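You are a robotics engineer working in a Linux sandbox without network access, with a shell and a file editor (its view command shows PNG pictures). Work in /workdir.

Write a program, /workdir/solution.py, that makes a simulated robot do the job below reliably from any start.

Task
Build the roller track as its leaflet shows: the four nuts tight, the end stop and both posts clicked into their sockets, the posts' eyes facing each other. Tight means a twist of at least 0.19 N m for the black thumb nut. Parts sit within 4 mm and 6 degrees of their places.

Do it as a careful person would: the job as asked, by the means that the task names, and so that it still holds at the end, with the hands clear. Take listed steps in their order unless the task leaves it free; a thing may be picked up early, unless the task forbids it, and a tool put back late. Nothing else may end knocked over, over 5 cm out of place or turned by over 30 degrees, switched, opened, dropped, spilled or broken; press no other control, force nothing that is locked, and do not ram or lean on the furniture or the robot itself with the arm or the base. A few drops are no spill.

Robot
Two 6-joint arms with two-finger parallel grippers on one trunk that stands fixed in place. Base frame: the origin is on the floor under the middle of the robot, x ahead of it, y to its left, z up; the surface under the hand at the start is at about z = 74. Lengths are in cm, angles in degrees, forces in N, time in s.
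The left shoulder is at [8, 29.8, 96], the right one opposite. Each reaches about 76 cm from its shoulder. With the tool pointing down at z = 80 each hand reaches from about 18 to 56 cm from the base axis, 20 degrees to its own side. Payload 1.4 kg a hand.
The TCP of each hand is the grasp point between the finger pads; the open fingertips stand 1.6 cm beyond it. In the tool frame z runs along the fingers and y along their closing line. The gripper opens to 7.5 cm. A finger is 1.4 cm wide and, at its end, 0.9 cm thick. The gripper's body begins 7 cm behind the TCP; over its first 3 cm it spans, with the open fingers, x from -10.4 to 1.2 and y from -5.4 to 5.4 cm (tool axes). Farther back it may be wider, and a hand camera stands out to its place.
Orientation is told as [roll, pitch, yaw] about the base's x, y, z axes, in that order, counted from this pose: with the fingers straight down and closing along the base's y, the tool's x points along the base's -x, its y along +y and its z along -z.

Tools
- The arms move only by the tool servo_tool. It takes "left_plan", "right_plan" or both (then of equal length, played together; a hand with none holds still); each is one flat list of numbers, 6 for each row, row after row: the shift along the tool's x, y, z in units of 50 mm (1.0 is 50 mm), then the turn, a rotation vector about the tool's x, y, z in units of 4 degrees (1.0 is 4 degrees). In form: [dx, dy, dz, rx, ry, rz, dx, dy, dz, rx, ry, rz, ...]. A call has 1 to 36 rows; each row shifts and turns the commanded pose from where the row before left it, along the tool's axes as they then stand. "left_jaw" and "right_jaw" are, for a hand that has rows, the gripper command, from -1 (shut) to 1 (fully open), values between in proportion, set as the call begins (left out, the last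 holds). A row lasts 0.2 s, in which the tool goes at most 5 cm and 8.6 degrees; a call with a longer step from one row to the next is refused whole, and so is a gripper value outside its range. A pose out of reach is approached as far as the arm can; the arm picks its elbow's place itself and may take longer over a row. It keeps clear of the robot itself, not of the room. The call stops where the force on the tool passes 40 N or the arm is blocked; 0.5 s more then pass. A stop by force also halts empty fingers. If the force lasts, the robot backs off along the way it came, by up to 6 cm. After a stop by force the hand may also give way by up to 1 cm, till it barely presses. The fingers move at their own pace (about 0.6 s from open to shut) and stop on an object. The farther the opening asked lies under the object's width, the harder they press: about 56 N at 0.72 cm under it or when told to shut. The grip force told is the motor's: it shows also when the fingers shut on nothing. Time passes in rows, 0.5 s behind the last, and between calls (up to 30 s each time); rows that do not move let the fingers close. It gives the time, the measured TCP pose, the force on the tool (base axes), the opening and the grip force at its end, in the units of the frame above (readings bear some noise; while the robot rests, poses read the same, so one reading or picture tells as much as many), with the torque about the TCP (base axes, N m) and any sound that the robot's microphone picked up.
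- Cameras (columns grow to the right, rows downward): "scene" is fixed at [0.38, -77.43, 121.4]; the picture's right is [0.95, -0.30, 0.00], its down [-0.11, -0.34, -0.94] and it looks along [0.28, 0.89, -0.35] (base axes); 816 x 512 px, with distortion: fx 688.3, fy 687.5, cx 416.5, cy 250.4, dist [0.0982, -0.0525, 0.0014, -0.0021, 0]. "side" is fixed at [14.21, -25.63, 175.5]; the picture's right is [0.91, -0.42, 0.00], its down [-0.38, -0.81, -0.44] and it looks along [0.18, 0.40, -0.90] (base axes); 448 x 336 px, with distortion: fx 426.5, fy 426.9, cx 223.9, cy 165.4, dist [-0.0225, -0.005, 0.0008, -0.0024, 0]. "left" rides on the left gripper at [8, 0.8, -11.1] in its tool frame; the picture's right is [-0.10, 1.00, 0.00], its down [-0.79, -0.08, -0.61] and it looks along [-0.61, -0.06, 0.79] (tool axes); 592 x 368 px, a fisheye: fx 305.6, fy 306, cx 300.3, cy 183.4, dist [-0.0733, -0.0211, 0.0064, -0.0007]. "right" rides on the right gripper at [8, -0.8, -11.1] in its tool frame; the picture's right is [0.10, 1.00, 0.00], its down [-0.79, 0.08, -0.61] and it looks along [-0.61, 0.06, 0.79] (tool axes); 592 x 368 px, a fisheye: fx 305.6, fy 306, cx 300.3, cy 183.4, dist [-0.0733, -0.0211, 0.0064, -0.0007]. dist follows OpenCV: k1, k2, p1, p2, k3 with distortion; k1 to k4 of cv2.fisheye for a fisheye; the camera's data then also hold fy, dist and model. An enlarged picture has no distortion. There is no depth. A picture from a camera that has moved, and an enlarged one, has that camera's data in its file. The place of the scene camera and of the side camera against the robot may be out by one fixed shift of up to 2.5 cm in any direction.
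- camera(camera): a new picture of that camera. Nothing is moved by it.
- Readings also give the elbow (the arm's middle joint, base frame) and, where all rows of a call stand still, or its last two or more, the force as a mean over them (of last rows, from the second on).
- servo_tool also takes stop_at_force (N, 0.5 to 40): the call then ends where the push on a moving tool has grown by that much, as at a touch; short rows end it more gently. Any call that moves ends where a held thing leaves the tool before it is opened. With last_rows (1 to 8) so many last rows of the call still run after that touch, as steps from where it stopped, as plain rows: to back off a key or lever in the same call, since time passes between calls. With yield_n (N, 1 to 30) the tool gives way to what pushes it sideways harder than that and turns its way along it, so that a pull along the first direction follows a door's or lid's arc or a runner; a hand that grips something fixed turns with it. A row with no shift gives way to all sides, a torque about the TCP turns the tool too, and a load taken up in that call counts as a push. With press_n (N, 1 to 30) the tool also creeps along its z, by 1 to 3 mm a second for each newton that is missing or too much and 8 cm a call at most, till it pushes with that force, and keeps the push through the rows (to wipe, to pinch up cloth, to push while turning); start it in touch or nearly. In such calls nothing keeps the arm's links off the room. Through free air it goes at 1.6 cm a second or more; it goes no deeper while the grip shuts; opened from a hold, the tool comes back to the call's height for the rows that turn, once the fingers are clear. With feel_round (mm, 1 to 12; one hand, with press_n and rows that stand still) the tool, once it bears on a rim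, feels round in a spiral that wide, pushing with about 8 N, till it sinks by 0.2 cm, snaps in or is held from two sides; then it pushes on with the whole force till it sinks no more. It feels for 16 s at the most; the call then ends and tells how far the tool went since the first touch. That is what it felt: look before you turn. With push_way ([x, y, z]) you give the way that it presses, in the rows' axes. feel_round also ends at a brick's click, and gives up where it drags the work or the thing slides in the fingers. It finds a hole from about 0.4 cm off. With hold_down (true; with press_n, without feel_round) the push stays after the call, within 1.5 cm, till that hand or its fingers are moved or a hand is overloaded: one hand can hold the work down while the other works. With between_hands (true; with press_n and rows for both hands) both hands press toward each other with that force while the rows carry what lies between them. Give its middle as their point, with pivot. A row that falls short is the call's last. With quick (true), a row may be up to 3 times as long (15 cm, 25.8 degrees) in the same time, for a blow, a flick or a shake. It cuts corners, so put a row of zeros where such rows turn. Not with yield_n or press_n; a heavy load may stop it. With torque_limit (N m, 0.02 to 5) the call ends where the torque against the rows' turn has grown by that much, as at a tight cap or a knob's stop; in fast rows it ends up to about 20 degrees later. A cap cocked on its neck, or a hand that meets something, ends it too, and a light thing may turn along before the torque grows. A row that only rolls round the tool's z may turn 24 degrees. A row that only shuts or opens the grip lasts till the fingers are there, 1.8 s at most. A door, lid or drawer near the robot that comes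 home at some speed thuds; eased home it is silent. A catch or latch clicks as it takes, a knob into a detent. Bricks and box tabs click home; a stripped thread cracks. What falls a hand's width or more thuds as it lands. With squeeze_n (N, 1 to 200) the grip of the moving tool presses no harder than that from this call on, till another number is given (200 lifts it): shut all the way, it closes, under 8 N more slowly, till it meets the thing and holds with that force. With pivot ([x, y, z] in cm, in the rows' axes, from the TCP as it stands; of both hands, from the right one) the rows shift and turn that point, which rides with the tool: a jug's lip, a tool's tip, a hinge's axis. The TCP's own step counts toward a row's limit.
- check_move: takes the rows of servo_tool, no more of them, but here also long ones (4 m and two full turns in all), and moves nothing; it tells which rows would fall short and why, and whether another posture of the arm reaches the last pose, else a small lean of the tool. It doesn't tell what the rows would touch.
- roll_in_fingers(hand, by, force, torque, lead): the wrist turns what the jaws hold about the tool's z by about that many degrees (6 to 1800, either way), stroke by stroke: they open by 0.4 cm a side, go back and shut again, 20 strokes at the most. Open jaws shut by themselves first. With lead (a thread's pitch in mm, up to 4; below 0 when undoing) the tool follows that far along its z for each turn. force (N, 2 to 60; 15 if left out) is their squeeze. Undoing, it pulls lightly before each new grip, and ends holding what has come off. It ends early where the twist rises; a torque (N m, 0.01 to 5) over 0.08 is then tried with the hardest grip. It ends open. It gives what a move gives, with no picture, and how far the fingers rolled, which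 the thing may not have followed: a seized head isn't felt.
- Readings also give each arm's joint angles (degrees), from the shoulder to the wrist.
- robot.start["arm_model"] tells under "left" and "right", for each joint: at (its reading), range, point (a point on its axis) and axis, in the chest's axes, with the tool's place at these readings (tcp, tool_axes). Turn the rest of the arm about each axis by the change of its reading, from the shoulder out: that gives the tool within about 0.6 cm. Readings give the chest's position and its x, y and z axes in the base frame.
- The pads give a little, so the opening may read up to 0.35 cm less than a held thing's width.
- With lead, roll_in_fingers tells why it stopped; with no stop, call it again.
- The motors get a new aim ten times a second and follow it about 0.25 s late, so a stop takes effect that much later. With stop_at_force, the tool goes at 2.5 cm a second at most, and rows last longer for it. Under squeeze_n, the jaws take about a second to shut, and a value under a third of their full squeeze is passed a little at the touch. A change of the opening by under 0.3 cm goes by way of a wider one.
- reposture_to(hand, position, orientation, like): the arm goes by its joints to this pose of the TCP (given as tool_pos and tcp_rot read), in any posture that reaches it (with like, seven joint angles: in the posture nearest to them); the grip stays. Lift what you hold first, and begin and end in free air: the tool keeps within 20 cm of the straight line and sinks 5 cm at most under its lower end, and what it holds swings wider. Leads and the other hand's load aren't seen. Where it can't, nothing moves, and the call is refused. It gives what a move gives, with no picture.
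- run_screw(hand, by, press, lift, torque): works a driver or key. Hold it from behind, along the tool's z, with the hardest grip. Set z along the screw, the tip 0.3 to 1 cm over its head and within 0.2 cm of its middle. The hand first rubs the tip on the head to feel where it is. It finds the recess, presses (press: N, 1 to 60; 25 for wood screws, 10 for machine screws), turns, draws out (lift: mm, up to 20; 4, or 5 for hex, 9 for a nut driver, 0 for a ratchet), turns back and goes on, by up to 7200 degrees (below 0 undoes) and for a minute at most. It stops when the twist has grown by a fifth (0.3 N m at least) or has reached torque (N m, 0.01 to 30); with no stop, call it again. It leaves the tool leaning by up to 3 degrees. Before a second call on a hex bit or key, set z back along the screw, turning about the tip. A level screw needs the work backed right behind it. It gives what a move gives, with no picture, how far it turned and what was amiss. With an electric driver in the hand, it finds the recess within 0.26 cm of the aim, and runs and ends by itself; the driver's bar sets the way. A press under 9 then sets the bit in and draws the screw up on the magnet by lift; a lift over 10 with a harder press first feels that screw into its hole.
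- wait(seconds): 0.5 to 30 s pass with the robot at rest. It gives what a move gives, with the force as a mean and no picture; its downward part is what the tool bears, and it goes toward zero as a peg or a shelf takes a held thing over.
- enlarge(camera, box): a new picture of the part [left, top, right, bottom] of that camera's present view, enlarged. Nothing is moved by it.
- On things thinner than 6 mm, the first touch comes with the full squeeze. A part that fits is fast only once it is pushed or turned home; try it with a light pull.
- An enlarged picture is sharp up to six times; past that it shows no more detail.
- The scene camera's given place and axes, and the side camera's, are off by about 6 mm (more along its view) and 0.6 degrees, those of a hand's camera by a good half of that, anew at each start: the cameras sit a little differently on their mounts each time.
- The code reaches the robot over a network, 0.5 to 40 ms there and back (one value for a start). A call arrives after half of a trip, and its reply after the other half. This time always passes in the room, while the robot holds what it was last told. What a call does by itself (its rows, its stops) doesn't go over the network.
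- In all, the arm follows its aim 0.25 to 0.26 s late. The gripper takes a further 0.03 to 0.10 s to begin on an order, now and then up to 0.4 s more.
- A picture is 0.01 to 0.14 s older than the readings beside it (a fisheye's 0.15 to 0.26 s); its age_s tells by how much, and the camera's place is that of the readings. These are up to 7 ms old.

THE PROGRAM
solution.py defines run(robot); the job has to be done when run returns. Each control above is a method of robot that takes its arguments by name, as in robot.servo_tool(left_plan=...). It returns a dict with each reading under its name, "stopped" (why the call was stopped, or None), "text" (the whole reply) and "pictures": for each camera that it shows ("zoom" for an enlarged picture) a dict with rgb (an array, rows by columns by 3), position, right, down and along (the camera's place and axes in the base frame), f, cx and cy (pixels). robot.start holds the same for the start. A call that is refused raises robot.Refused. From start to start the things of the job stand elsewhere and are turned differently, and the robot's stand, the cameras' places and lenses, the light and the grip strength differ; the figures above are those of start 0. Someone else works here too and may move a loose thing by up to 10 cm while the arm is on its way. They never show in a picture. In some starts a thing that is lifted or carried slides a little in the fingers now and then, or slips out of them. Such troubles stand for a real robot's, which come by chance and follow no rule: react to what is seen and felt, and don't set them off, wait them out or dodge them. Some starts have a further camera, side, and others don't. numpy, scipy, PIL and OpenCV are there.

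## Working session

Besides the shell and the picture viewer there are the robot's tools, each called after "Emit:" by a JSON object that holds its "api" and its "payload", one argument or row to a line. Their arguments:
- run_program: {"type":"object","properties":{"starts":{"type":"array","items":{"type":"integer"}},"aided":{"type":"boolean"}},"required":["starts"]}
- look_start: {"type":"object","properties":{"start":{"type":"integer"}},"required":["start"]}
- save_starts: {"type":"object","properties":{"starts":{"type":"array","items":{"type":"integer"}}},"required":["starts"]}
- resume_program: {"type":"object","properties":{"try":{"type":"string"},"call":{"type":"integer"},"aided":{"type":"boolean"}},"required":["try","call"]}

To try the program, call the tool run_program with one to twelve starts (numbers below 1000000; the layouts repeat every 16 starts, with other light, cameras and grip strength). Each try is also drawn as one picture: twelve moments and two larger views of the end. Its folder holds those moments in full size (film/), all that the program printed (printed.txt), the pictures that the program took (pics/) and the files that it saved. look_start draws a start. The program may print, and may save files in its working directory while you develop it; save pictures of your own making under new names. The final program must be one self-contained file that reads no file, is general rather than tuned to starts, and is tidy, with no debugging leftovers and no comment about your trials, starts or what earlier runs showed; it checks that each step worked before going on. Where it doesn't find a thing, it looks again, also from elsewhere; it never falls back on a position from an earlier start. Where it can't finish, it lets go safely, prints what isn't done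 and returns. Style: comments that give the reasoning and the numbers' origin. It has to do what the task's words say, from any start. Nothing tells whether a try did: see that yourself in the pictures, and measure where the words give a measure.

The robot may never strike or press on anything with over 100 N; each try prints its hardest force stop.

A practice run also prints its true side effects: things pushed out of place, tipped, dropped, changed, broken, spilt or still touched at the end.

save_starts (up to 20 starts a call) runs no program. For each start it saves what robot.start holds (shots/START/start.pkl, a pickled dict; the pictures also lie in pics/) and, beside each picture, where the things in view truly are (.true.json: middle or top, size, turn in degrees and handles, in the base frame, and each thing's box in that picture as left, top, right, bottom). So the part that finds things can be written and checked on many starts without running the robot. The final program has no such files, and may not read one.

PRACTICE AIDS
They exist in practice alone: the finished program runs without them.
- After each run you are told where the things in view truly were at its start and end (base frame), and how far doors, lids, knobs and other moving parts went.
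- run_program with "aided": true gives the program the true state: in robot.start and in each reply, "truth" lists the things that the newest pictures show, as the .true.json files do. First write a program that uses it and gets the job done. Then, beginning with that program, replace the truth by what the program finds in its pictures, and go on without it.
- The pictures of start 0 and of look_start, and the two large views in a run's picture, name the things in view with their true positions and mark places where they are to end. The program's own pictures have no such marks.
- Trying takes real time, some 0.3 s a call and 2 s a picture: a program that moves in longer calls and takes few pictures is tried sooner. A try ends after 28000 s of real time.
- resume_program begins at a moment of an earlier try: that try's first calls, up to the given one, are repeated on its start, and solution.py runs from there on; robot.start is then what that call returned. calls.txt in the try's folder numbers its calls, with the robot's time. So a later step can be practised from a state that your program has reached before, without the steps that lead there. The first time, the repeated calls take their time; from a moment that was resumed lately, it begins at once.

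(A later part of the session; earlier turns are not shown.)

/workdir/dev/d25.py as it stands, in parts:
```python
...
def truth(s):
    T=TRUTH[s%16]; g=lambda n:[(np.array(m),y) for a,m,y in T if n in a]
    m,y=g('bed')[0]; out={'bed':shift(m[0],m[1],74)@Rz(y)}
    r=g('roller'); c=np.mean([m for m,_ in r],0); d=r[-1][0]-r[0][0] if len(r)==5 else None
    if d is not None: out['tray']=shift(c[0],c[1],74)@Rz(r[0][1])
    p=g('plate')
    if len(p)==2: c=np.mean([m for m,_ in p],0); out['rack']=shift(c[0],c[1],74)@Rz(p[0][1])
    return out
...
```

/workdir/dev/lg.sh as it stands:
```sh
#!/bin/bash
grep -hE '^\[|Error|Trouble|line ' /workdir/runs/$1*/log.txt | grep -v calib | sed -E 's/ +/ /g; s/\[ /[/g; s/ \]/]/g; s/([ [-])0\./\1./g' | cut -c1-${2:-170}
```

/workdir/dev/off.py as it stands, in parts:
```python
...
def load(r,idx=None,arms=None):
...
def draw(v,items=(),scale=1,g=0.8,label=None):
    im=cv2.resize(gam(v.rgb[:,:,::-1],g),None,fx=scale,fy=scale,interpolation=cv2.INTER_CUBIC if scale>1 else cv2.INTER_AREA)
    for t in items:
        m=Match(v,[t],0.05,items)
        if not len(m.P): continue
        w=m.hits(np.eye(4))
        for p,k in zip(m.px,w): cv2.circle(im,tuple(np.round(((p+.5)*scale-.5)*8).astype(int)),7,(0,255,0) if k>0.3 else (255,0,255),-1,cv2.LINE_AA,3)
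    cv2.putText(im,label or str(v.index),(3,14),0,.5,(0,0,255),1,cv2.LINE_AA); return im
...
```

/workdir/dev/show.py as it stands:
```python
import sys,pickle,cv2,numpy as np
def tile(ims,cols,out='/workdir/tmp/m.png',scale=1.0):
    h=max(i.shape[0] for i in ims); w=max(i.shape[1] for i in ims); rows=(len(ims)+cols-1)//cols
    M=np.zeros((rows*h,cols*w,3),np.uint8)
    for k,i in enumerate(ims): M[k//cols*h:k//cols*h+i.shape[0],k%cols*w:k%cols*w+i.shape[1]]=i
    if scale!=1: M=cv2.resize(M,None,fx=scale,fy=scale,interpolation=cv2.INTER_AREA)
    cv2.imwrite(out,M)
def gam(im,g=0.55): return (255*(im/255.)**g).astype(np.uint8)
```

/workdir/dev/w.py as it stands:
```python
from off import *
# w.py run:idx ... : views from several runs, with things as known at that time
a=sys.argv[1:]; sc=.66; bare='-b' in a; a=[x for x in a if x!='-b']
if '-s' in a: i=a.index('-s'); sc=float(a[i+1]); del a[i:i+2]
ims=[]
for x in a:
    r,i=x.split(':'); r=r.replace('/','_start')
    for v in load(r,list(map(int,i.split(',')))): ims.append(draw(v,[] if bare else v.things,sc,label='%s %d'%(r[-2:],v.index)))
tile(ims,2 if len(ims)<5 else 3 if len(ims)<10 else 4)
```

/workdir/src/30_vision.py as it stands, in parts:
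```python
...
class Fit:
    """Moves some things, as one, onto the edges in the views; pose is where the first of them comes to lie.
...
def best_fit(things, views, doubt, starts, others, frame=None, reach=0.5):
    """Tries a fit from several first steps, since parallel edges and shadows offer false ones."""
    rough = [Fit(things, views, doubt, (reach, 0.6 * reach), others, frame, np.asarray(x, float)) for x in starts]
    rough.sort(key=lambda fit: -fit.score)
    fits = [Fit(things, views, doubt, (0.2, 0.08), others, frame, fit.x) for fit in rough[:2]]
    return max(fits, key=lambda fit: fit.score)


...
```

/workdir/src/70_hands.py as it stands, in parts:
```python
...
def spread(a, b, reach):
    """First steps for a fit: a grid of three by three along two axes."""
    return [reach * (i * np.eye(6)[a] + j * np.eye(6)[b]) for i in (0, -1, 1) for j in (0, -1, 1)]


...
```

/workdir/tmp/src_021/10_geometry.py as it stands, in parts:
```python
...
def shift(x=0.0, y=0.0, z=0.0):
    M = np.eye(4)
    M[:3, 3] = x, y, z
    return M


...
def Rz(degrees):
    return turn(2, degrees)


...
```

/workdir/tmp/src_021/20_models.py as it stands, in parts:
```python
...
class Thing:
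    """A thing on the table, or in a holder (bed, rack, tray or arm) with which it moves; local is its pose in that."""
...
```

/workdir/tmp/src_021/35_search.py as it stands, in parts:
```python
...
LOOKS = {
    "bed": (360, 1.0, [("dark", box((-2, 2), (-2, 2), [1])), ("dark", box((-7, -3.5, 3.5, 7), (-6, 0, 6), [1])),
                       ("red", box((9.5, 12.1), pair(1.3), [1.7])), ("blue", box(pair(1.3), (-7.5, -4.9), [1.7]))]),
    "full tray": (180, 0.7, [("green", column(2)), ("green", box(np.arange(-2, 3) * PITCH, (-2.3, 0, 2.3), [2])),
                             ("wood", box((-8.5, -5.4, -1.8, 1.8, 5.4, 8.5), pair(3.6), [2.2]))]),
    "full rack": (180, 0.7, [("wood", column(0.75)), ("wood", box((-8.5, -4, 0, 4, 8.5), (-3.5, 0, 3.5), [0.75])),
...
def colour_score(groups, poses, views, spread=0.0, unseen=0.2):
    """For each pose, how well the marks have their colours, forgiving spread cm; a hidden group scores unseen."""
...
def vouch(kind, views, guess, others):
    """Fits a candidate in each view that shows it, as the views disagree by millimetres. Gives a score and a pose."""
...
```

View /workdir/tmp/m.png

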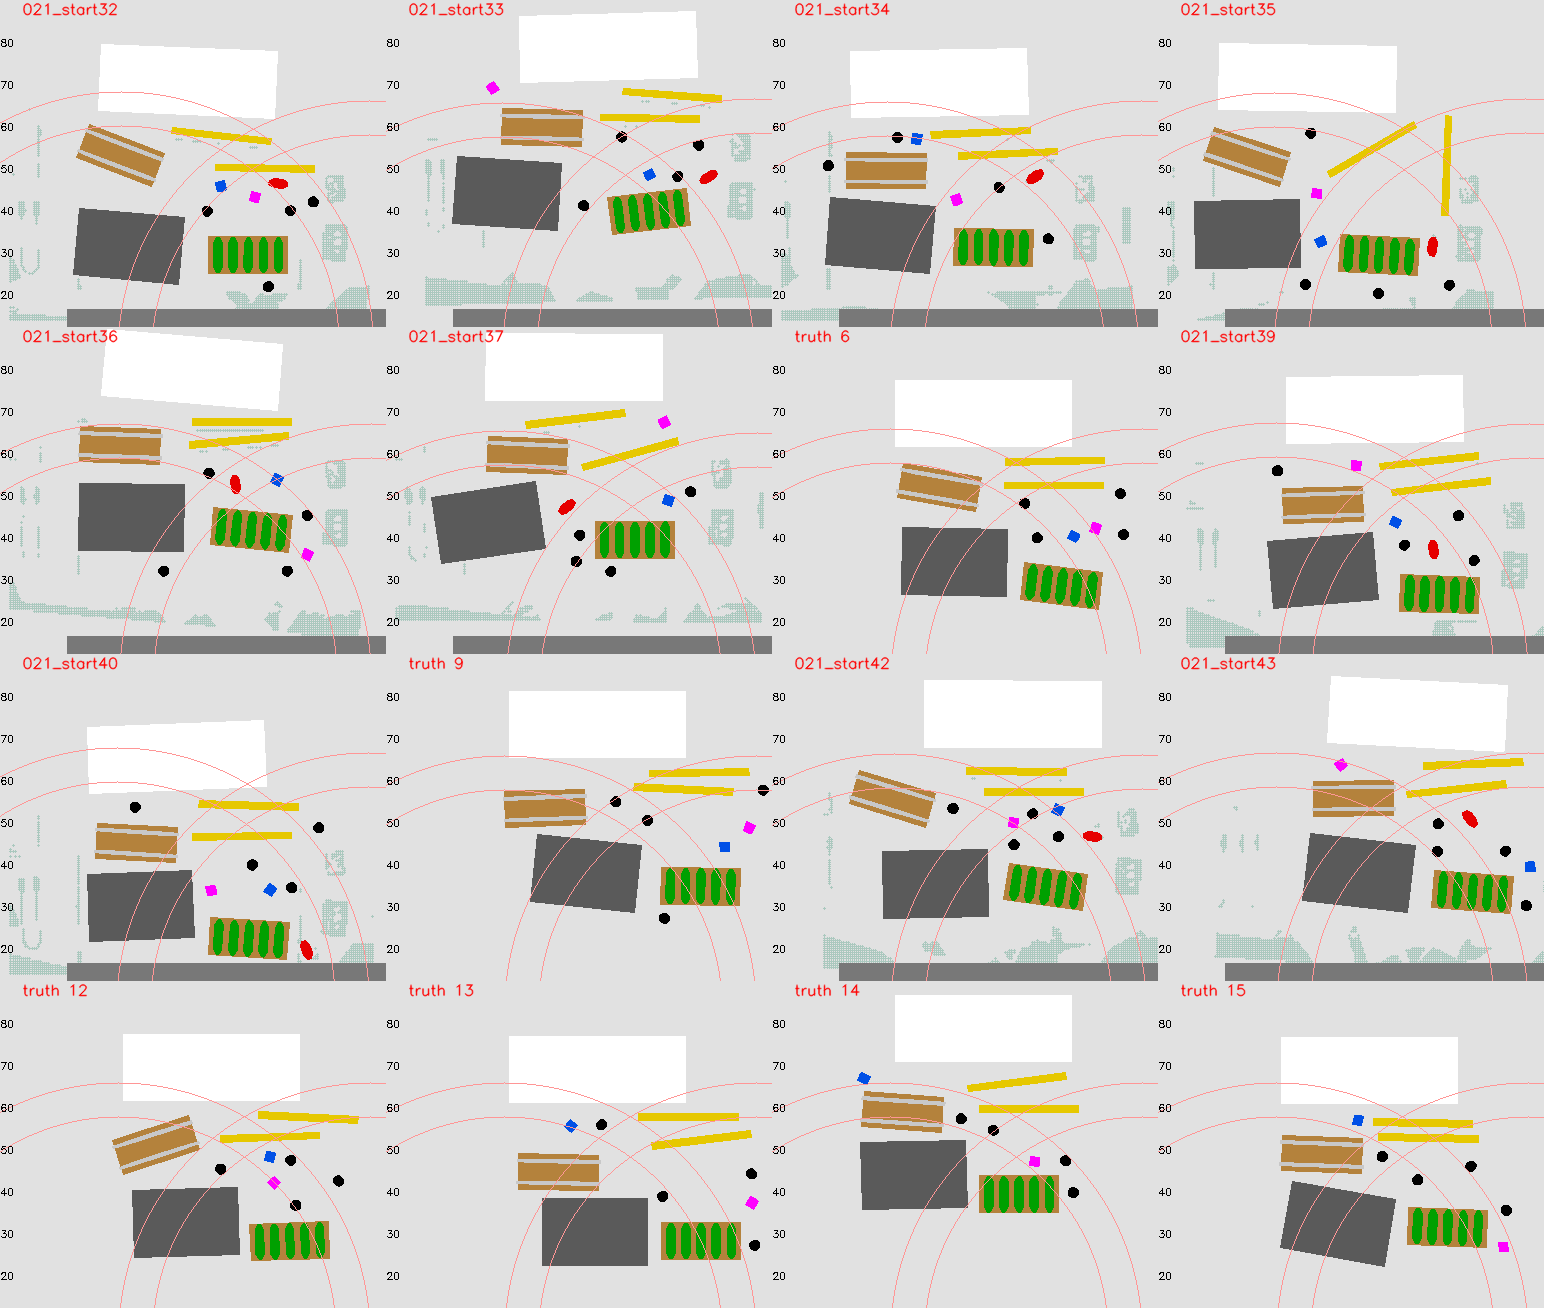

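```bash
cd /workdir && f(){ echo "== $1"; dev/lg.sh 021_start$1 130 | grep -E '^\[' | awk -F'[[ ]' -v a=$2 -v b=$3 '$2>=a && $2<=b' | grep -vE " miss | off |grip \[" | head -${4:-14}; }; f 33 269.3 300; f 33 581.4 674 24; f 34 380.4 557 44;  f 39 408.9 530 34
```

```text
== 33
[269.3 v45] locate bed [-.03 .09 .02 .21 .02 .09] .66 1203
[269.3 v45] placed roller [.01 .17 .07 -.1 .06 -.1] .73 124 .19
[269.3 v45] CHECK roller1 cpu 79
[269.3 v45] PLAN roller left 3.04 [40. -4.73 76.15] [-. 1. .7] tilt 12 0 0 
[277.4 v46] locate tray [.18 -.1 .12 -.24 -.05 .33] .66 1145
[277.4 v46] locate roller [-. -.01 . -.01 -. -.03] .38 190
[280.7 v47] locate tray [-.21 .13 -.09 .04 -.15 -.2] .63 997
[280.7 v47] locate roller [.01 .01 . -. -. -.01] .33 179
[280.7 v47] TROUBLE the roller does not show where it was 
[280.7 v47] CHECK trouble cpu 83
[297.8 v49] roller []
== 33
[581.4 v94] locate bed [.02 .05 .06 .08 .03 -.12] .71 1366
[581.4 v94] placed rail [-.1 . .09 -.05 -.27 -.01] .85 362 .18
[581.4 v94] CHECK rail0 cpu 121
[581.4 v94] RAKE right [-6.98 .55 -.] 30.00
[592.4 v95] locate rail [.04 .06 .02 -.04 -.28 .23] .61 360
[598.1 v95] hook [.01 .03 .08 .05 .05 .05] [-4.1 -.9 1.2]
[601.6 v95] raked [.09 .08 .25 -.2 -.08 -.13] [2.3 .5 -.8]
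[612.0 v97] rail [(0.52, array([60., -17.])), (0.36, array([60., -13.])), (0.14, array([59., -24.]))]
[612.0 v97] PLAN rail right 12.66 [59.53 -16.67 74.57] [-10.57 . 1.79] tilt 42 -12 0 
[618.6 v98] locate rail [.8 .11 .41 .01 -.59 .39] .60 287
[621.9 v99] locate rail [. -.24 -.23 -.2 .03 1.02] .57 385
[631.7 v99] down [-1.52 -.6 .08 1.72 -4.54 -.87] [-1.5 -4.4 25.2]
[633.4 v99] shut .00 41.20 [-1.67 -.38 .48 1.37 -6.05 -.42]
[633.4 v99] TROUBLE the fingers shut to .0 cm on the rail 
[633.4 v99] CHECK trouble cpu 126
[645.1 v101] rail [(0.83, array([61., -16.])), (0.39, array([61., -13.])), (0.34, array([62., -19.]))]
[645.1 v101] RAKE right [-3.95 -.64 -.] 23.96
[654.2 v102] locate rail [-.32 . -.23 -.17 -. -.02] .82 293
[661.4 v102] hook [.02 .48 -.29 -.64 .03 -.01] [-1.6 -1.5 1.2]
[664.0 v102] raked [-.05 .03 -.07 .17 .22 .15] [3.8 .3 -.7]
[673.9 v104] rail [(0.82, array([59., -16.])), (0.39, array([60., -19.])), (0.37, array([58., -13.]))]
[673.9 v104] FAILED rail 1 Traceback (most recent call last):
[673.9 v104] PLAN nut left .02 [41.19 11.06 74.7] [. . 1.95] tilt 0 0 0 
== 34
[380.4 v68] locate bed [-.04 -. .05 . -.1 -.] .61 1233
[380.4 v68] placed roller [.02 .13 -.02 -.47 -.03 -.04] .67 138 .16
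[380.4 v68] CHECK roller4 cpu 100
[380.4 v68] PLAN rail left 2.06 [53.5 1.95 74.6] [.7 -. 1.9] tilt 26 0 0 
[385.8 v69] locate rail [-.59 .37 .32 .12 .03 -.25] .80 303
[388.8 v70] locate rail [-.02 .06 .08 . .02 -.11] .55 290
[393.1 v70] down [-.11 .08 -.11 -.02 -.18 .07] [-1.3 1.1 -.8]
[395.1 v70] shut 1.48 52.20 [-.05 .06 -.08 -. -.17 .04]
[404.4 v72] locate bed [-.37 -.06 .1 -.71 .44 .16] .63 890
[409.6 v73] locate bed [-.09 . -. .11 .28 .01] .68 840
[411.7 v74] locate bed [.05 .01 -.08 .03 -. -.03] .70 832
[411.7 v74] peck 0 0 [-.44 -.04 2.08 -.45 .07 1.84] [-.4 -2.3 3.8] 
[418.0 v75] locate bed [-.03 .02 .05 .05 .12 .02] .68 851
[425.4 v76] locate bed [.07 .06 -.04 .08 -.05 -.04] .68 833
[425.4 v76] peck 0 0 [-.28 .03 1.96 -.28 -.03 1.83] [-2.9 -.3 3.] 
[432.9 v77] locate bed [-.07 .01 .05 .05 .11 .01] .67 851
[437.6 v78] locate bed [.01 -.03 -.07 -.06 -.05 .03] .68 833
[437.6 v78] peck 1 0 [-.01 .15 1.98 -.01 .13 1.78] [-2.5 -.7 2.3] 
[445.3 v79] locate bed [.02 -. .05 . -.05 -.04] .68 849
[448.8 v80] locate bed [-.03 -.02 -.04 -.07 . -.01] .69 829
[448.8 v80] peck -1 0 [-.32 .02 1.97 -.33 .07 1.68] [-1.3 -1. 3.] 
[456.4 v81] locate bed [-.03 -.01 .07 .17 .1 .03] .69 825
[459.9 v82] locate bed [.03 .03 -.05 .06 -.06 -.1] .68 844
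[459.9 v82] peck 0 1 [.06 -.18 1.89 .07 -.28 1.66] [-2. -.3 1.2] 
[462.2 v82] lowered [-.07 -.18 .42 -.07 -.2 .19] [-1.1 -4.2 16.] 
[465.2 v83] locate bed [.08 -.05 .1 -.19 -.01 .08] .50 1513
[465.2 v83] placed rail [-.05 .09 -.23 .2 .2 -.91] .15 316 .34
[470.0 v84] locate bed [.24 -.16 -.02 .34 -.51 .01] .58 1660
[470.0 v84] placed rail [-.07 -.16 -.13 .29 .27 -.08] .11 277 .27
[474.1 v85] locate bed [-.28 .02 -.05 . .06 .03] .57 1593
[474.1 v85] placed rail [-.02 -.01 -.03 .73 .26 -.09] .13 311 .10
[474.1 v85] TROUBLE the rail is not in its seat 
[474.1 v85] CHECK trouble cpu 112
[484.8 v87] rail [(0.29, array([37., 47.])), (0.13, array([49., 45.])), (0.12, array([37., 49.]))]
[488.5 v88] close [.21 .41]
[488.5 v88] PLAN rail left 2.33 [58.53 8.43 74.59] [-2.56 . 1.9] tilt 16 -4 0 
[495.9 v89] locate rail [.21 .15 .21 -1.16 -.23 -.03] .77 324
[498.8 v90] locate rail [.06 -.11 .01 -.19 -.04 -.08] .55 317
[504.4 v90] down [-.03 .04 -.02 -.39 -. -.3] [-4.9 1.1 1.]
[506.1 v90] shut 1.48 52.00 [-.05 .08 .02 -.57 -.06 -.3]
[515.8 v92] locate bed [.39 -.03 -.09 -. -.24 -.06] .70 762
[524.1 v93] locate bed [.02 .03 -.02 .01 -.07 .05] .69 783
[528.6 v94] locate bed [.01 -.01 .01 -.06 .01 -.03] .66 816
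[528.6 v94] peck 0 0 [.07 .12 1.77 .07 .08 1.57] [-2.5 .6 1.2] 
== 39
[408.9 v70] locate bed [.05 .01 -.01 .05 -.18 -.27] .63 1230
[408.9 v70] placed roller [.01 -.08 -.08 .66 .05 .16] .70 139 .16
[408.9 v70] CHECK roller4 cpu 114
[408.9 v70] PLAN rail right 2.45 [52.12 -9.28 74.58] [-9.33 . 1.85] tilt 6 0 0 [39. -4.]
[425.0 v71] locate rail [-.08 -.07 -.03 -.09 -. .] .85 390
[427.9 v72] locate rail [.15 -.14 -.06 -.2 .02 .18] .87 1115
[430.8 v72] down [.07 .04 -.05 -.08 .09 -.35] [-.5 -.3 1.3]
[432.8 v72] shut 1.51 54.80 [.08 -.03 .03 -. .18 -.36]
[442.5 v73] set [-.06 -.03 .38 -.61 -.85 -.02] [-4.9 -2. 11.5]
[445.7 v74] locate rail [.66 -.03 1.1 -.01 -2.2 .31] .88 682
[445.7 v74] PLAN rail right 2.82 [38.47 -3.8 76.07] [-9.33 . 1.85] tilt 6 0 0 [39. -4.]
[457.9 v75] locate rail [-.07 .16 .17 . -.37 .13] .83 449
[460.7 v76] locate rail [.05 -.13 -.15 -.07 -.34 -.14] .82 1113
[467.6 v76] down [-. .07 -.07 -.2 .04 -.03] [-3.1 -2.3 .1]
[469.5 v76] shut 1.51 55.30 [-. .02 -.02 -.21 .13 .04]
[478.8 v77] set [-.03 -.07 .58 -.41 .03 .02] [-2.4 -1. 17.5]
[483.4 v78] locate rail [.01 -.13 .93 -.01 -2.32 .08] .87 761
[483.4 v78] PLAN rail right 2.53 [39.09 -3.82 76.09] [-9.17 . 1.89] tilt 12 0 0 [31. -8.]
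[493.8 v79] locate rail [-.11 .1 .09 -.04 -.55 .13] .83 525
[496.6 v80] locate rail [.06 -.07 -.12 -.16 -.39 -.25] .81 1100
[502.2 v80] down [-.02 .02 -.04 -.16 .02 -.3] [.6 .6 .2]
[504.1 v80] shut 1.49 55.40 [-.14 .14 -.12 -.37 -.17 -.29]
[515.4 v81] set [-.39 .09 .53 .74 1.12 .34] [-2.6 -2.8 26.6]
[520.1 v82] locate rail [.33 .9 .01 -.01 . 3.06] .11 722
[520.1 v82] TROUBLE the rail does not show where it was 
[520.1 v82] CHECK trouble cpu 143
```

```bash
cd /workdir/dev && python3 w.py 021/33:46,47,99,100 021/34:70,83,85,86 021/39:74,78,82,83 -s .6
```

```text
(no output)
```

View /workdir/tmp/m.png

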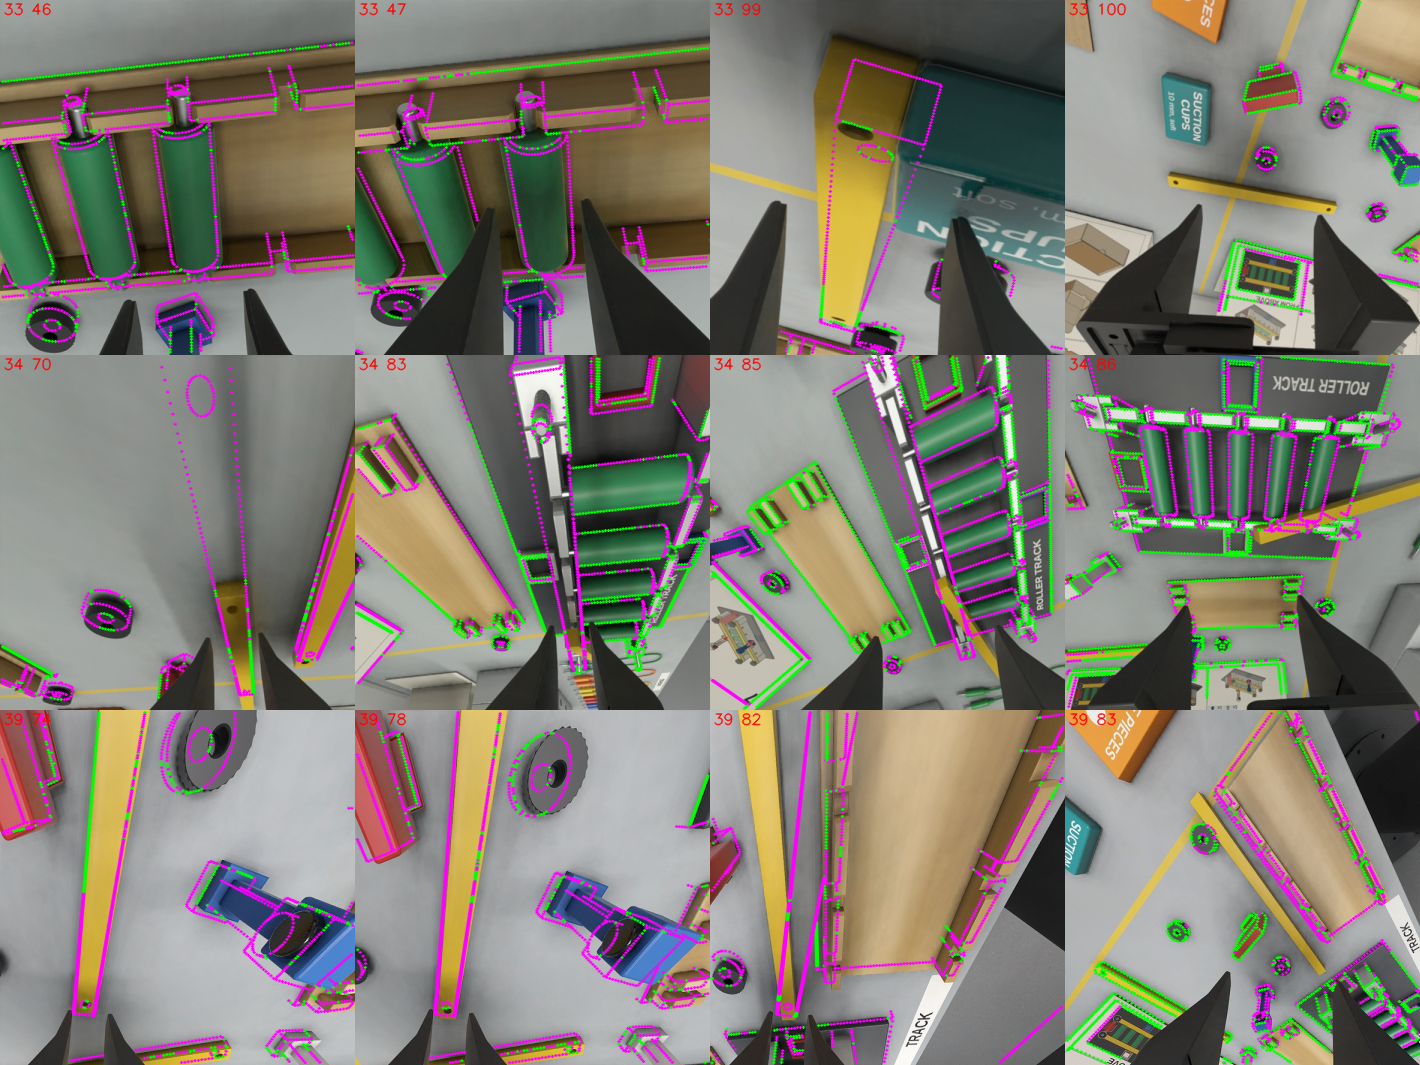

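```bash
cd /workdir && f(){ echo "== $1"; dev/lg.sh 021_start$1 130 | grep -E '^\[' | awk -F'[[ ]' -v a=$2 -v b=$3 '$2>=a && $2<=b' | grep -vE " miss | off |CHECK" | head -${4:-14}; }; f 42 154 212 24; f 43 153 240 40; f 40 274.2 301;  f 39 1038.4 1145 30
```

```text
== 42
[157.2 v25] locate rack [-.29 -.18 .02 .08 .14 -.09] .81 651
[157.2 v25] locate plate [-. -. -. -. . -.03] .79 274
[159.8 v26] locate rack [.04 -.06 .02 -.07 .04 .] .80 645
[159.8 v26] locate plate [-. . -. -. . -.] .80 289
[165.5 v26] down [.08 -.01 -.02 -.23 .1 .02] [1.9 .4 .4]
[167.4 v26] shut .56 50.60 [.03 -.02 -.11 -.06 -.09 .02]
[169.0 v27] grip [-.04 .09 -.02 -.03 -.05 -.] .73 or [-.24 .07 .17 -.18 -2.95 -.15] .78 298
[173.7 v28] locate bed [-.04 -.09 -.13 -.18 .08 .01] .59 894
[173.7 v28] grip [-.01 .05 -.01 -.19 .04 -.22] .76 or [.18 .08 -.3 -.04 2.35 -.06] .77 274
[180.4 v29] locate bed [.13 .1 .04 .1 -.18 .02] .51 997
[180.4 v29] grip [.01 .03 -.01 -.33 .08 -.76] .69 or [.12 .06 -.31 -.05 5.94 -.31] .78 274
[186.4 v30] locate bed [-.16 -.06 -.02 -.12 .11 -.] .51 990
[186.4 v30] grip [-.01 .05 -.01 -.33 .04 -.6] .71 or [.1 .07 -.3 -.16 4.01 -.34] .75 271
[186.4 v30] peck 0 0 [.19 .09 3.92 .19 .02 4.13] [-2.5 .6 -1.4] 
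[189.7 v30] lowered [.04 .09 1.76 .05 -.02 1.93] [-.6 -2.1 5.5] 
[193.0 v31] locate bed [.04 -.14 -.02 -.11 .01 -.07] .52 1225
[193.0 v31] placed plate [-.03 .1 .38 .47 -.63 .33] .54 245 .51
[197.0 v32] locate bed [-.22 .1 .1 .14 -.05 .14] .54 1294
[197.0 v32] placed plate [-.04 -.16 .05 -2.22 .32 -.06] .31 307 .19
[201.0 v33] locate bed [-.1 -.06 -.03 .11 .18 -.03] .57 1477
[201.0 v33] placed plate [-.01 -.06 .09 -.21 -.13 -.45] .31 346 .18
[201.0 v33] TROUBLE the plate is not in its seat 
[211.4 v35] FAILED plate 1 Traceback (most recent call last):
[211.4 v35] PLAN rail left 3.97 [57.26 -4.32 74.57] [6.65 . 1.91] tilt 24 -4 0 
== 43
[156.6 v25] locate rack [-.38 .2 .13 .09 .69 -.14] .79 713
[156.6 v25] locate plate [. -. -. -. . .] .78 277
[159.1 v26] locate rack [.17 -.11 -.04 -.03 -.03 .18] .78 883
[159.1 v26] locate plate [-.01 -.01 -. . . .07] .71 333
[164.8 v26] down [.07 .05 .04 -.17 -.21 -.04] [-3.4 -.1 -1.]
[166.7 v26] shut .58 55.80 [.12 -.06 .06 .05 -.12 -.09]
[168.2 v27] grip [-.01 .01 -. .05 -.05 -.4] .74 or [-.37 -.02 .41 -.22 -2.67 -.36] .78 379
[172.6 v28] locate bed [-.14 .02 -.31 -.12 -.12 .19] .82 760
[172.6 v28] grip [-. . .01 .35 -.03 .09] .52 or [.38 -.02 .13 -.12 -3.59 -.2] .72 349
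[176.7 v29] locate bed [.17 -.02 .05 .01 -.01 -.13] .79 829
[176.7 v29] grip [-.01 -.03 -. -.11 .01 -.28] .72 or [.09 -.02 -.19 -.05 -.11 -.29] .72 347
[181.3 v30] locate bed [.04 .04 .02 .02 -.02 -.04] .80 820
[181.3 v30] grip [.01 -.02 -. -.19 -.04 -.21] .71 or [.05 -.01 -.2 -.09 .29 -.21] .74 346
[181.3 v30] peck 0 0 [. .03 4.02 . .14 4.24] [-1.4 .7 -1.3] 
[184.8 v30] lowered [.35 .07 2.1 .35 -.01 2.08] [.7 -1.3 6.] 
[189.1 v31] locate bed [.01 -.05 .03 . -.07 -.04] .70 1220
[189.1 v31] placed plate [.01 . .46 .28 .96 .33] .51 339 .64
[192.9 v32] locate bed [-.22 -.06 .09 .11 .35 -.02] .68 1366
[192.9 v32] placed plate [-.06 .02 -.13 .17 -.66 1.03] .26 250 .32
[196.9 v33] locate bed [-.08 .16 -.09 .09 .32 .03] .67 1394
[196.9 v33] placed plate [-. -.07 .22 -1.28 -.22 .79] .25 328 .32
[196.9 v33] TROUBLE the plate is not in its seat 
[207.3 v35] FAILED plate 1 Traceback (most recent call last):
[207.3 v35] PLAN rail left 2.22 [57.92 -12.95 74.57] [10.57 -. 1.79] tilt 42 4 0 [49. 28.]
[214.9 v36] locate rail [-.32 .01 .32 .08 .49 .06] .93 218
[218.2 v37] locate rail [-.21 -.04 .17 .04 .26 -.04] .87 287
[221.2 v37] down [-.01 .08 -.03 -.12 -.15 .23] [-.2 .6 .7]
[222.9 v37] shut 1.50 55.50 [-.03 .19 .01 -.19 -.21 .25]
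[224.4 v38] grip [.11 -.01 .01 .39 .04 -.31] .76 or [.08 -.01 .06 .39 .02 -.32] .77 291
[227.4 v38] TROUBLE the rail slipped out of the fingers 
[237.2 v40] rail [(0.35, array([57., -13.])), (0.29, array([57., -10.])), (0.08, array([65., -17.]))]
== 40
[278.2 v41] locate rail [.03 .19 -.08 -1.35 -.08 .04] .72 342
[281.1 v42] locate rail [-.18 .03 .18 .03 .06 -.16] .66 424
[285.4 v42] down [.03 -.04 -.04 .05 .26 .1] [-3.1 1. .6]
[287.1 v42] shut 1.52 55.00 [.11 -.08 .02 .11 .31 .17]
[288.6 v43] grip [.03 -.02 -. .2 .01 -.22] .18 or [-.28 -.17 1.49 .4 -4.46 -.69] .55 281
[289.9 v43] TROUBLE the rail slipped out of the fingers 
== 39
[1049.5 v122] locate nut [.04 -.43 .74 -.15 .23 -.] .59 191
[1052.2 v123] locate nut [. -.14 .08 -.09 -.04 -.] .65 298
[1061.7 v123] down [-.18 -.26 -.29 1.5 -.15 -.35] [-.5 3.5 27.7]
[1063.6 v123] shut .02 37.30 [-1.28 -.11 -.07 -.04 -2.53 -.55]
[1063.6 v123] TROUBLE the fingers shut to .0 cm on the nut 
[1081.4 v125] nut [(0.7, array([37., -18.])), (0.23, array([36., -18.])), (0.2, array([36., -17.]))]
[1081.4 v125] PLAN nut left 1.58 [36.61 -17.57 74.71] [.12 .69 2.05] tilt 26 0 0 
[1099.5 v126] locate nut [.12 -.33 .72 -.03 -.02 -.] .74 195
[1102.3 v127] locate nut [-.28 -.23 .09 -.07 .02 -.] .72 294
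[1103.7 v128] locate nut [.01 -.04 -.01 -.09 -.01 -.] .72 301
[1113.2 v128] down [-.09 -.16 -.35 .34 .07 -.71] [.9 2.8 19.]
[1115.1 v128] shut 2.18 55.20 [-.92 .39 -.05 -1.06 -1.85 .17]
[1116.7 v129] grip [-.02 .08 .01 -.09 .18 .06] .62 or [-.3 .06 .48 .09 -.82 -.1] .73 305
[1122.8 v130] locate bed [-.24 .01 -.39 -.47 .68 -.28] .60 939
[1122.8 v130] grip [-.02 .09 -. -.04 -.01 -.01] .67 or [-.09 .07 .15 -. -.42 -.02] .66 106
[1127.4 v131] locate bed [. -.03 .05 -.02 -.04 .07] .60 896
[1127.4 v131] grip [-.01 .07 . -.03 .01 .] .67 or [-.08 .05 .15 .01 -.36 -.02] .66 103
[1129.4 v132] locate bed [. -.03 -.02 .08 .03 -.17] .57 883
[1129.4 v132] grip [.03 .06 .02 -.08 .05 .04] .59 or [-.03 .06 .1 -.1 1.01 .06] .64 101
[1129.4 v132] peck 0 0 [-.05 -.07 .74 -.07 -.1 .59] [-.7 1.1 9.6] 
[1131.5 v133] locate bed [-.29 -.07 .22 -.19 -.11 .15] .40 939
[1131.5 v133] grip [.04 .02 .02 .01 .07 -.01] .52 or [-.08 .03 .21 -.04 1.81 .02] .68 104
[1133.4 v133] TROUBLE the nut slipped out of the fingers 
[1144.2 v135] nut [(0.22, array([37., 1.])), (0.18, array([41., 3.])), (0.17, array([48., 51.]))]
```

```bash
cd /workdir/dev && python3 w.py 021/42:30,31,33 021/43:31,33,38,39 021/40:42,43,44 021/39:123,128 -s .6
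```

```text
(no output)
```

View /workdir/tmp/m.png

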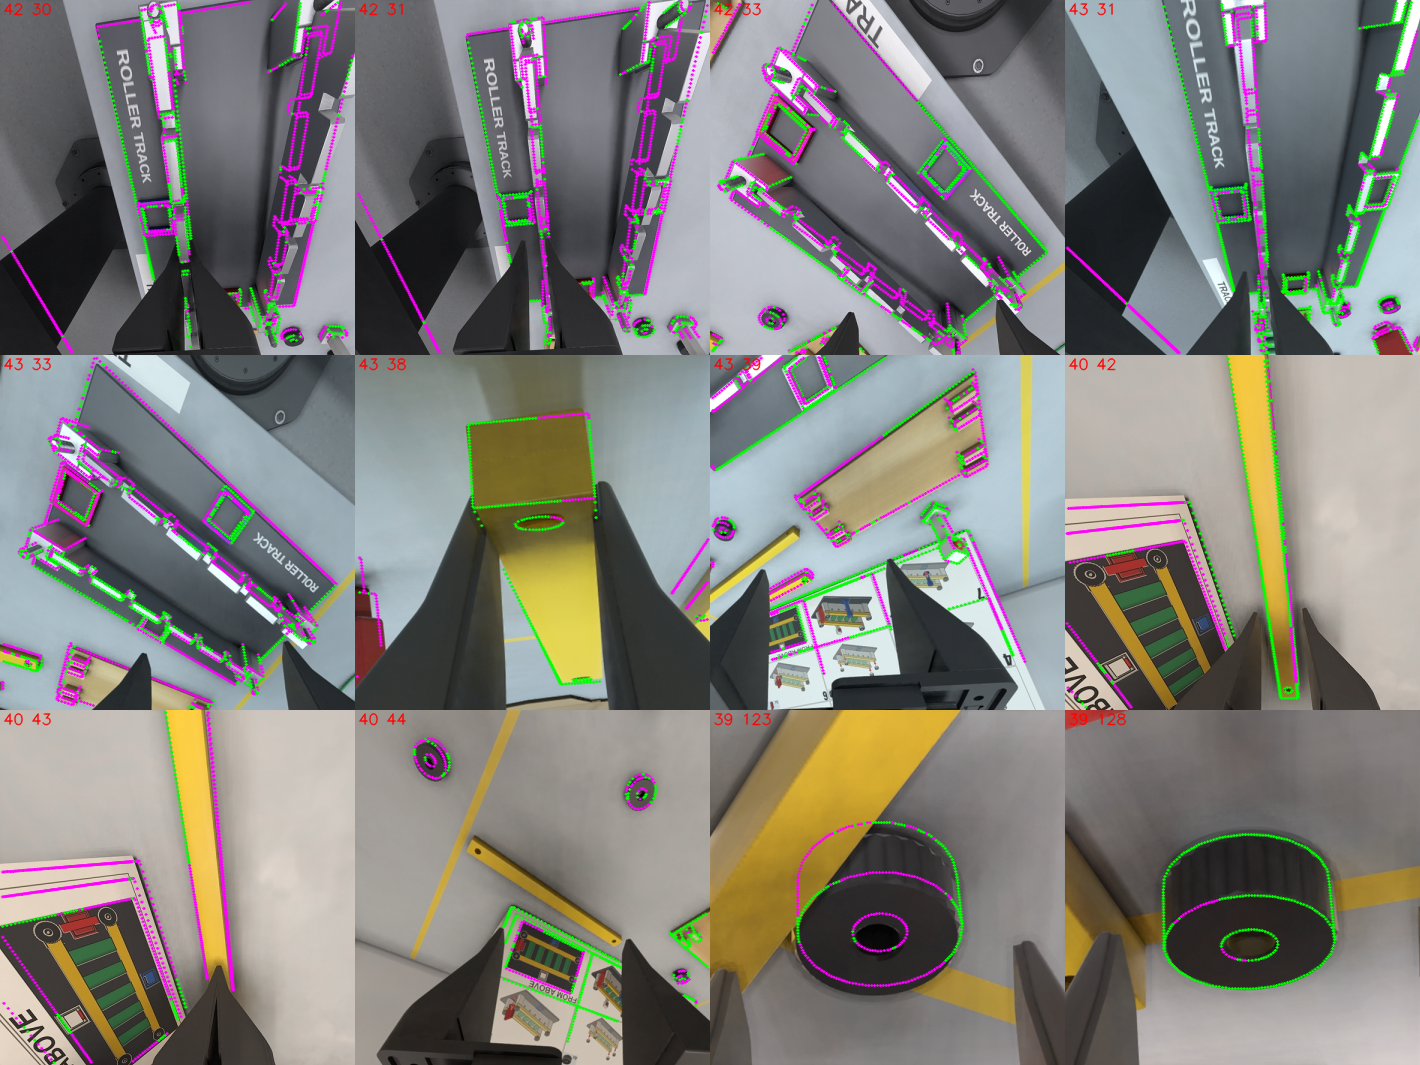

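```bash
cd /workdir && grep -h "PLAN rail" runs/021_start40/log.txt runs/01[6-9]*/log.txt runs/020*/log.txt | sed -E 's/ +/ /g' | cut -c1-120 | head -20; for s in 38 41; do dev/lg.sh 021_start$s 200 | grep -E "sender|close|stop " | head -6; done; python3 - <<'E'
import pickle
T=pickle.load(open('/workdir/tmp/truth.pkl','rb'))
for L in (6,9): print([t for t in T[L] if 'sender' in t[0]])
E
cd dev; python3 w.py 021/38:0,3,4,5 021/41:0,3,4,5 -b -s .6
```

```text
[180.9 v31] PLAN rail left 0.40 [46.68 0.52 74.6 ] [ 0.33 -0. 1.89] tilt 12 0 0 
[274.1 v40] PLAN rail left 1.90 [54.12 -1.06 74.6 ] [3.22 0. 1.87] tilt 8 -4 0 
[306.8 v45] PLAN rail left 1.87 [54.1 -0.97 74.55] [3.22 0. 1.87] tilt 8 -4 0 
[0.0 v-1] PLAN rail left 6.64 [3.49 0.76 2.3 ] tilt 35 1.25
[0.0 v-1] PLAN rail left 2.09 [6.17 0.28 2.04] tilt 12 0.88
[43.7 v7] PLAN rail left 1.35 [ 0.7 -0. 1.9] tilt 26 0.48
[0.0 v-1] PLAN rail left 3.98 [6.49 0.52 2.23] tilt 27 0.58
[0.0 v-1] PLAN rail left 1.38 [3.22 0. 1.87] tilt 8 0 0 0.25
[47.2 v6] PLAN rail left 1.83 [0.22 0. 1.87] tilt 8 -8 0 0.11
[0.0 v-1] PLAN rail left 0.73 [ 0.33 -0. 1.89] tilt 12 4 0 0.19
[38.7 v6] PLAN rail right 0.33 [ 0.17 -0. 1.85] tilt 6 0 0 relay 2.19
[70.2 v10] PLAN rail left 0.06 [0. 0. 1.8] tilt 0 0 0 0.01
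[72.8 v15] stop [(0.68, array([48., -14.])), (0.17, array([49., -12.]))]
[72.8 v15] sender [(0.4, array([41., -14.])), (0.12, array([42., -14.])), (0.11, array([39., -14.]))]
[96.5 v16] close [.26 .33 .37 .3 .26 .32 .37 .3]
[108.2 v18] sender [(0.13, array([41., -14.])), (0.08, array([38., -14.]))]
[124.9 v20] sender [(0.13, array([41., -14.])), (0.08, array([38., -14.]))]
[142.1 v22] sender [(0.14, array([41., -14.])), (0.09, array([39., -14.]))]
[74.9 v15] stop [(0.67, array([45., -17.])), (0.12, array([47., -16.])), (0.07, array([45., -19.]))]
[74.9 v15] sender [(0.44, array([45., -22.])), (0.1, array([43., -21.])), (0.1, array([46., -23.]))]
[97.9 v16] close [.36 .38 .32 .37 .37 .3 .36 .36]
[109.7 v18] sender [(0.1, array([46., -22.])), (0.05, array([42., -21.]))]
[125.8 v20] sender [(0.08, array([46., -22.])), (0.04, array([42., -21.]))]
[142.8 v22] sender [(0.08, array([46., -22.])), (0.04, array([42., -21.]))]
[('light sender', (40.3, -13.7, 78.2), 154.0)]
[('light sender', (44.2, -22.5, 78.2), 92.0)]
```

View /workdir/tmp/m.png

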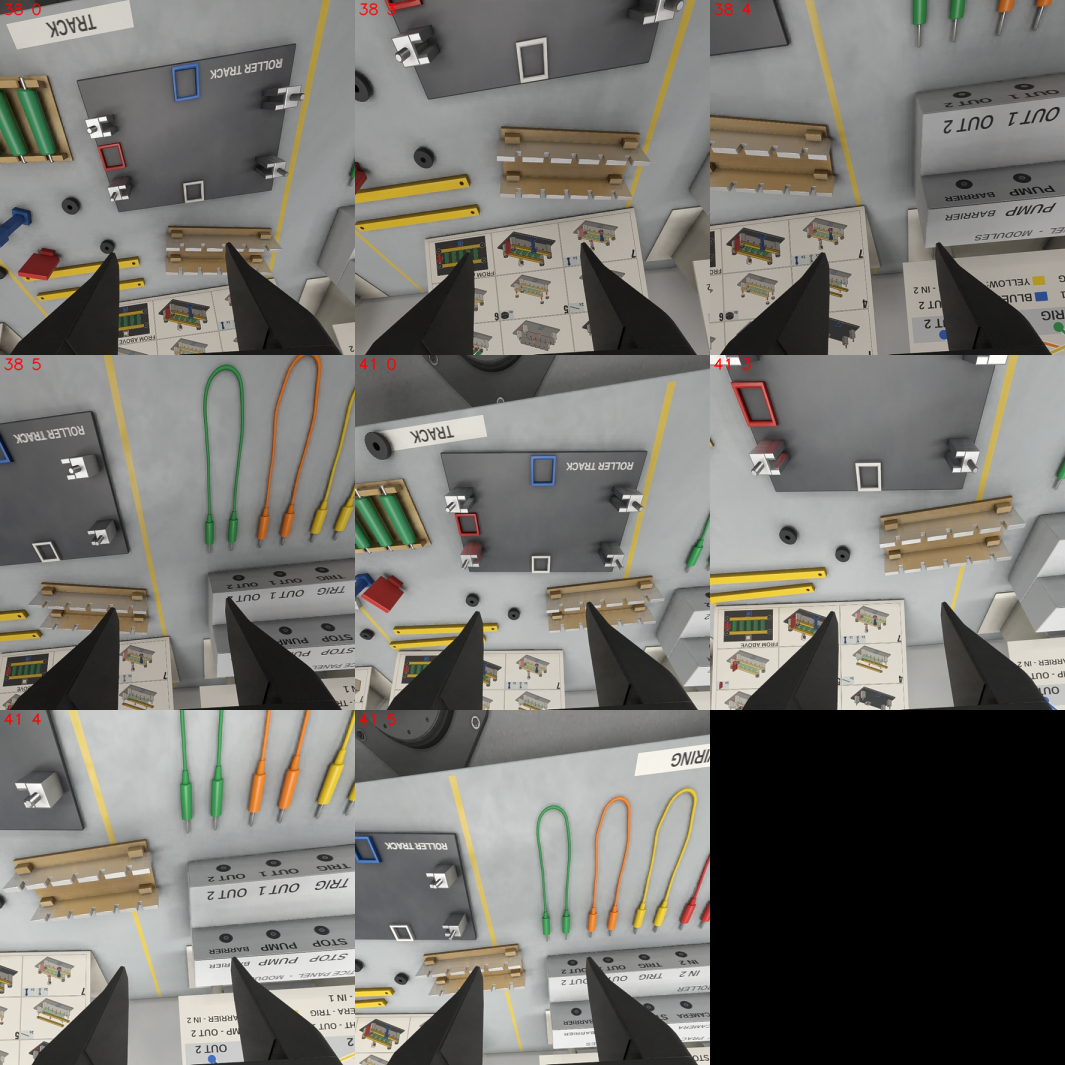

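```bash
cd /workdir/dev && cat > t.py <<'E'
from off import *
ims=[]
for r,xy,yaw in (('021_start38',(40.3,-13.7),154),('021_start41',(44.2,-22.5),92)):
    v,=load(r,[16]); g=shift(*xy,74)@Rz(yaw)
    for a in (0,90,180,270):
        s,M=vouch('sender',[v],g@Rz(a),v.things); f=Fit([Thing('sender',M)],[v],(0.4, 0.4, 0.05, 0.2, 0.2, 15),(.3,.12),v.things)
        f2=best_fit([Thing('sender',M)],[v],(0.7,.7,.5,.7,.7,10),spread(0,1,.8),v.things)
        print(r,a,round(s,2),M[:3,3],round(f.score,2),f.count,colour_score(LOOKS['sender'][2],M[None],[v]),'free',round(f2.score,2),f2.x, v.arm.errors)
    ims+=[draw(v,[Thing('sender',M)]),draw(v,[Thing('sender',f2.pose)])]
tile(ims,4,scale=.7)
E
python3 t.py
```

```text
021_start38 0 0.33 [ 40.51 -13.8   74.03] 0.49 291 [0.47] free 0.53 [ 0.03  0.05  0.57 -0.46  0.12 -0.01] [ 0.67 -1.2  -0.77  0.21 -1.39  1.21 -0.11 -0.36 -0.08]
021_start38 90 0.37 [ 40.52 -13.76  74.02] 0.46 296 [0.62] free 0.51 [ 0.04  0.02  0.07  0.26  1.59 -1.08] [ 0.67 -1.2  -0.77  0.21 -1.39  1.21 -0.11 -0.36 -0.08]
021_start38 180 0.3 [ 40.51 -13.8   74.04] 0.46 292 [0.47] free 0.52 [-0.05 -0.07  0.5   0.34  0.06  0.41] [ 0.67 -1.2  -0.77  0.21 -1.39  1.21 -0.11 -0.36 -0.08]
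021_start38 270 0.3 [ 40.56 -13.75  74.04] 0.39 294 [0.62] free 0.43 [-0.08  0.04  0.14  0.84  0.53  0.12] [ 0.67 -1.2  -0.77  0.21 -1.39  1.21 -0.11 -0.36 -0.08]
021_start41 0 0.38 [ 44.49 -22.08  74.06] 0.58 297 [0.47] free 0.61 [-0.01 -0.02  0.42 -0.79 -0.18  0.02] [ 0.1  -0.4  -0.7   3.14 -0.57  0.61  0.13  0.09 -0.13]
021_start41 90 0.31 [ 44.59 -22.03  73.97] 0.41 298 [0.62] free 0.46 [ 0.09  0.05  0.24  0.62 -0.89 -1.5 ] [ 0.1  -0.4  -0.7   3.14 -0.57  0.61  0.13  0.09 -0.13]
021_start41 180 0.37 [ 44.49 -22.08  74.05] 0.57 297 [0.47] free 0.57 [ 0.01  0.02  0.37  0.78  0.19 -0.08] [ 0.1  -0.4  -0.7   3.14 -0.57  0.61  0.13  0.09 -0.13]
021_start41 270 0.37 [ 44.56 -22.08  73.97] 0.45 298 [0.62] free 0.52 [-0.05  0.03 -0.01  1.2  -1.49  0.11] [ 0.1  -0.4  -0.7   3.14 -0.57  0.61  0.13  0.09 -0.13]
```

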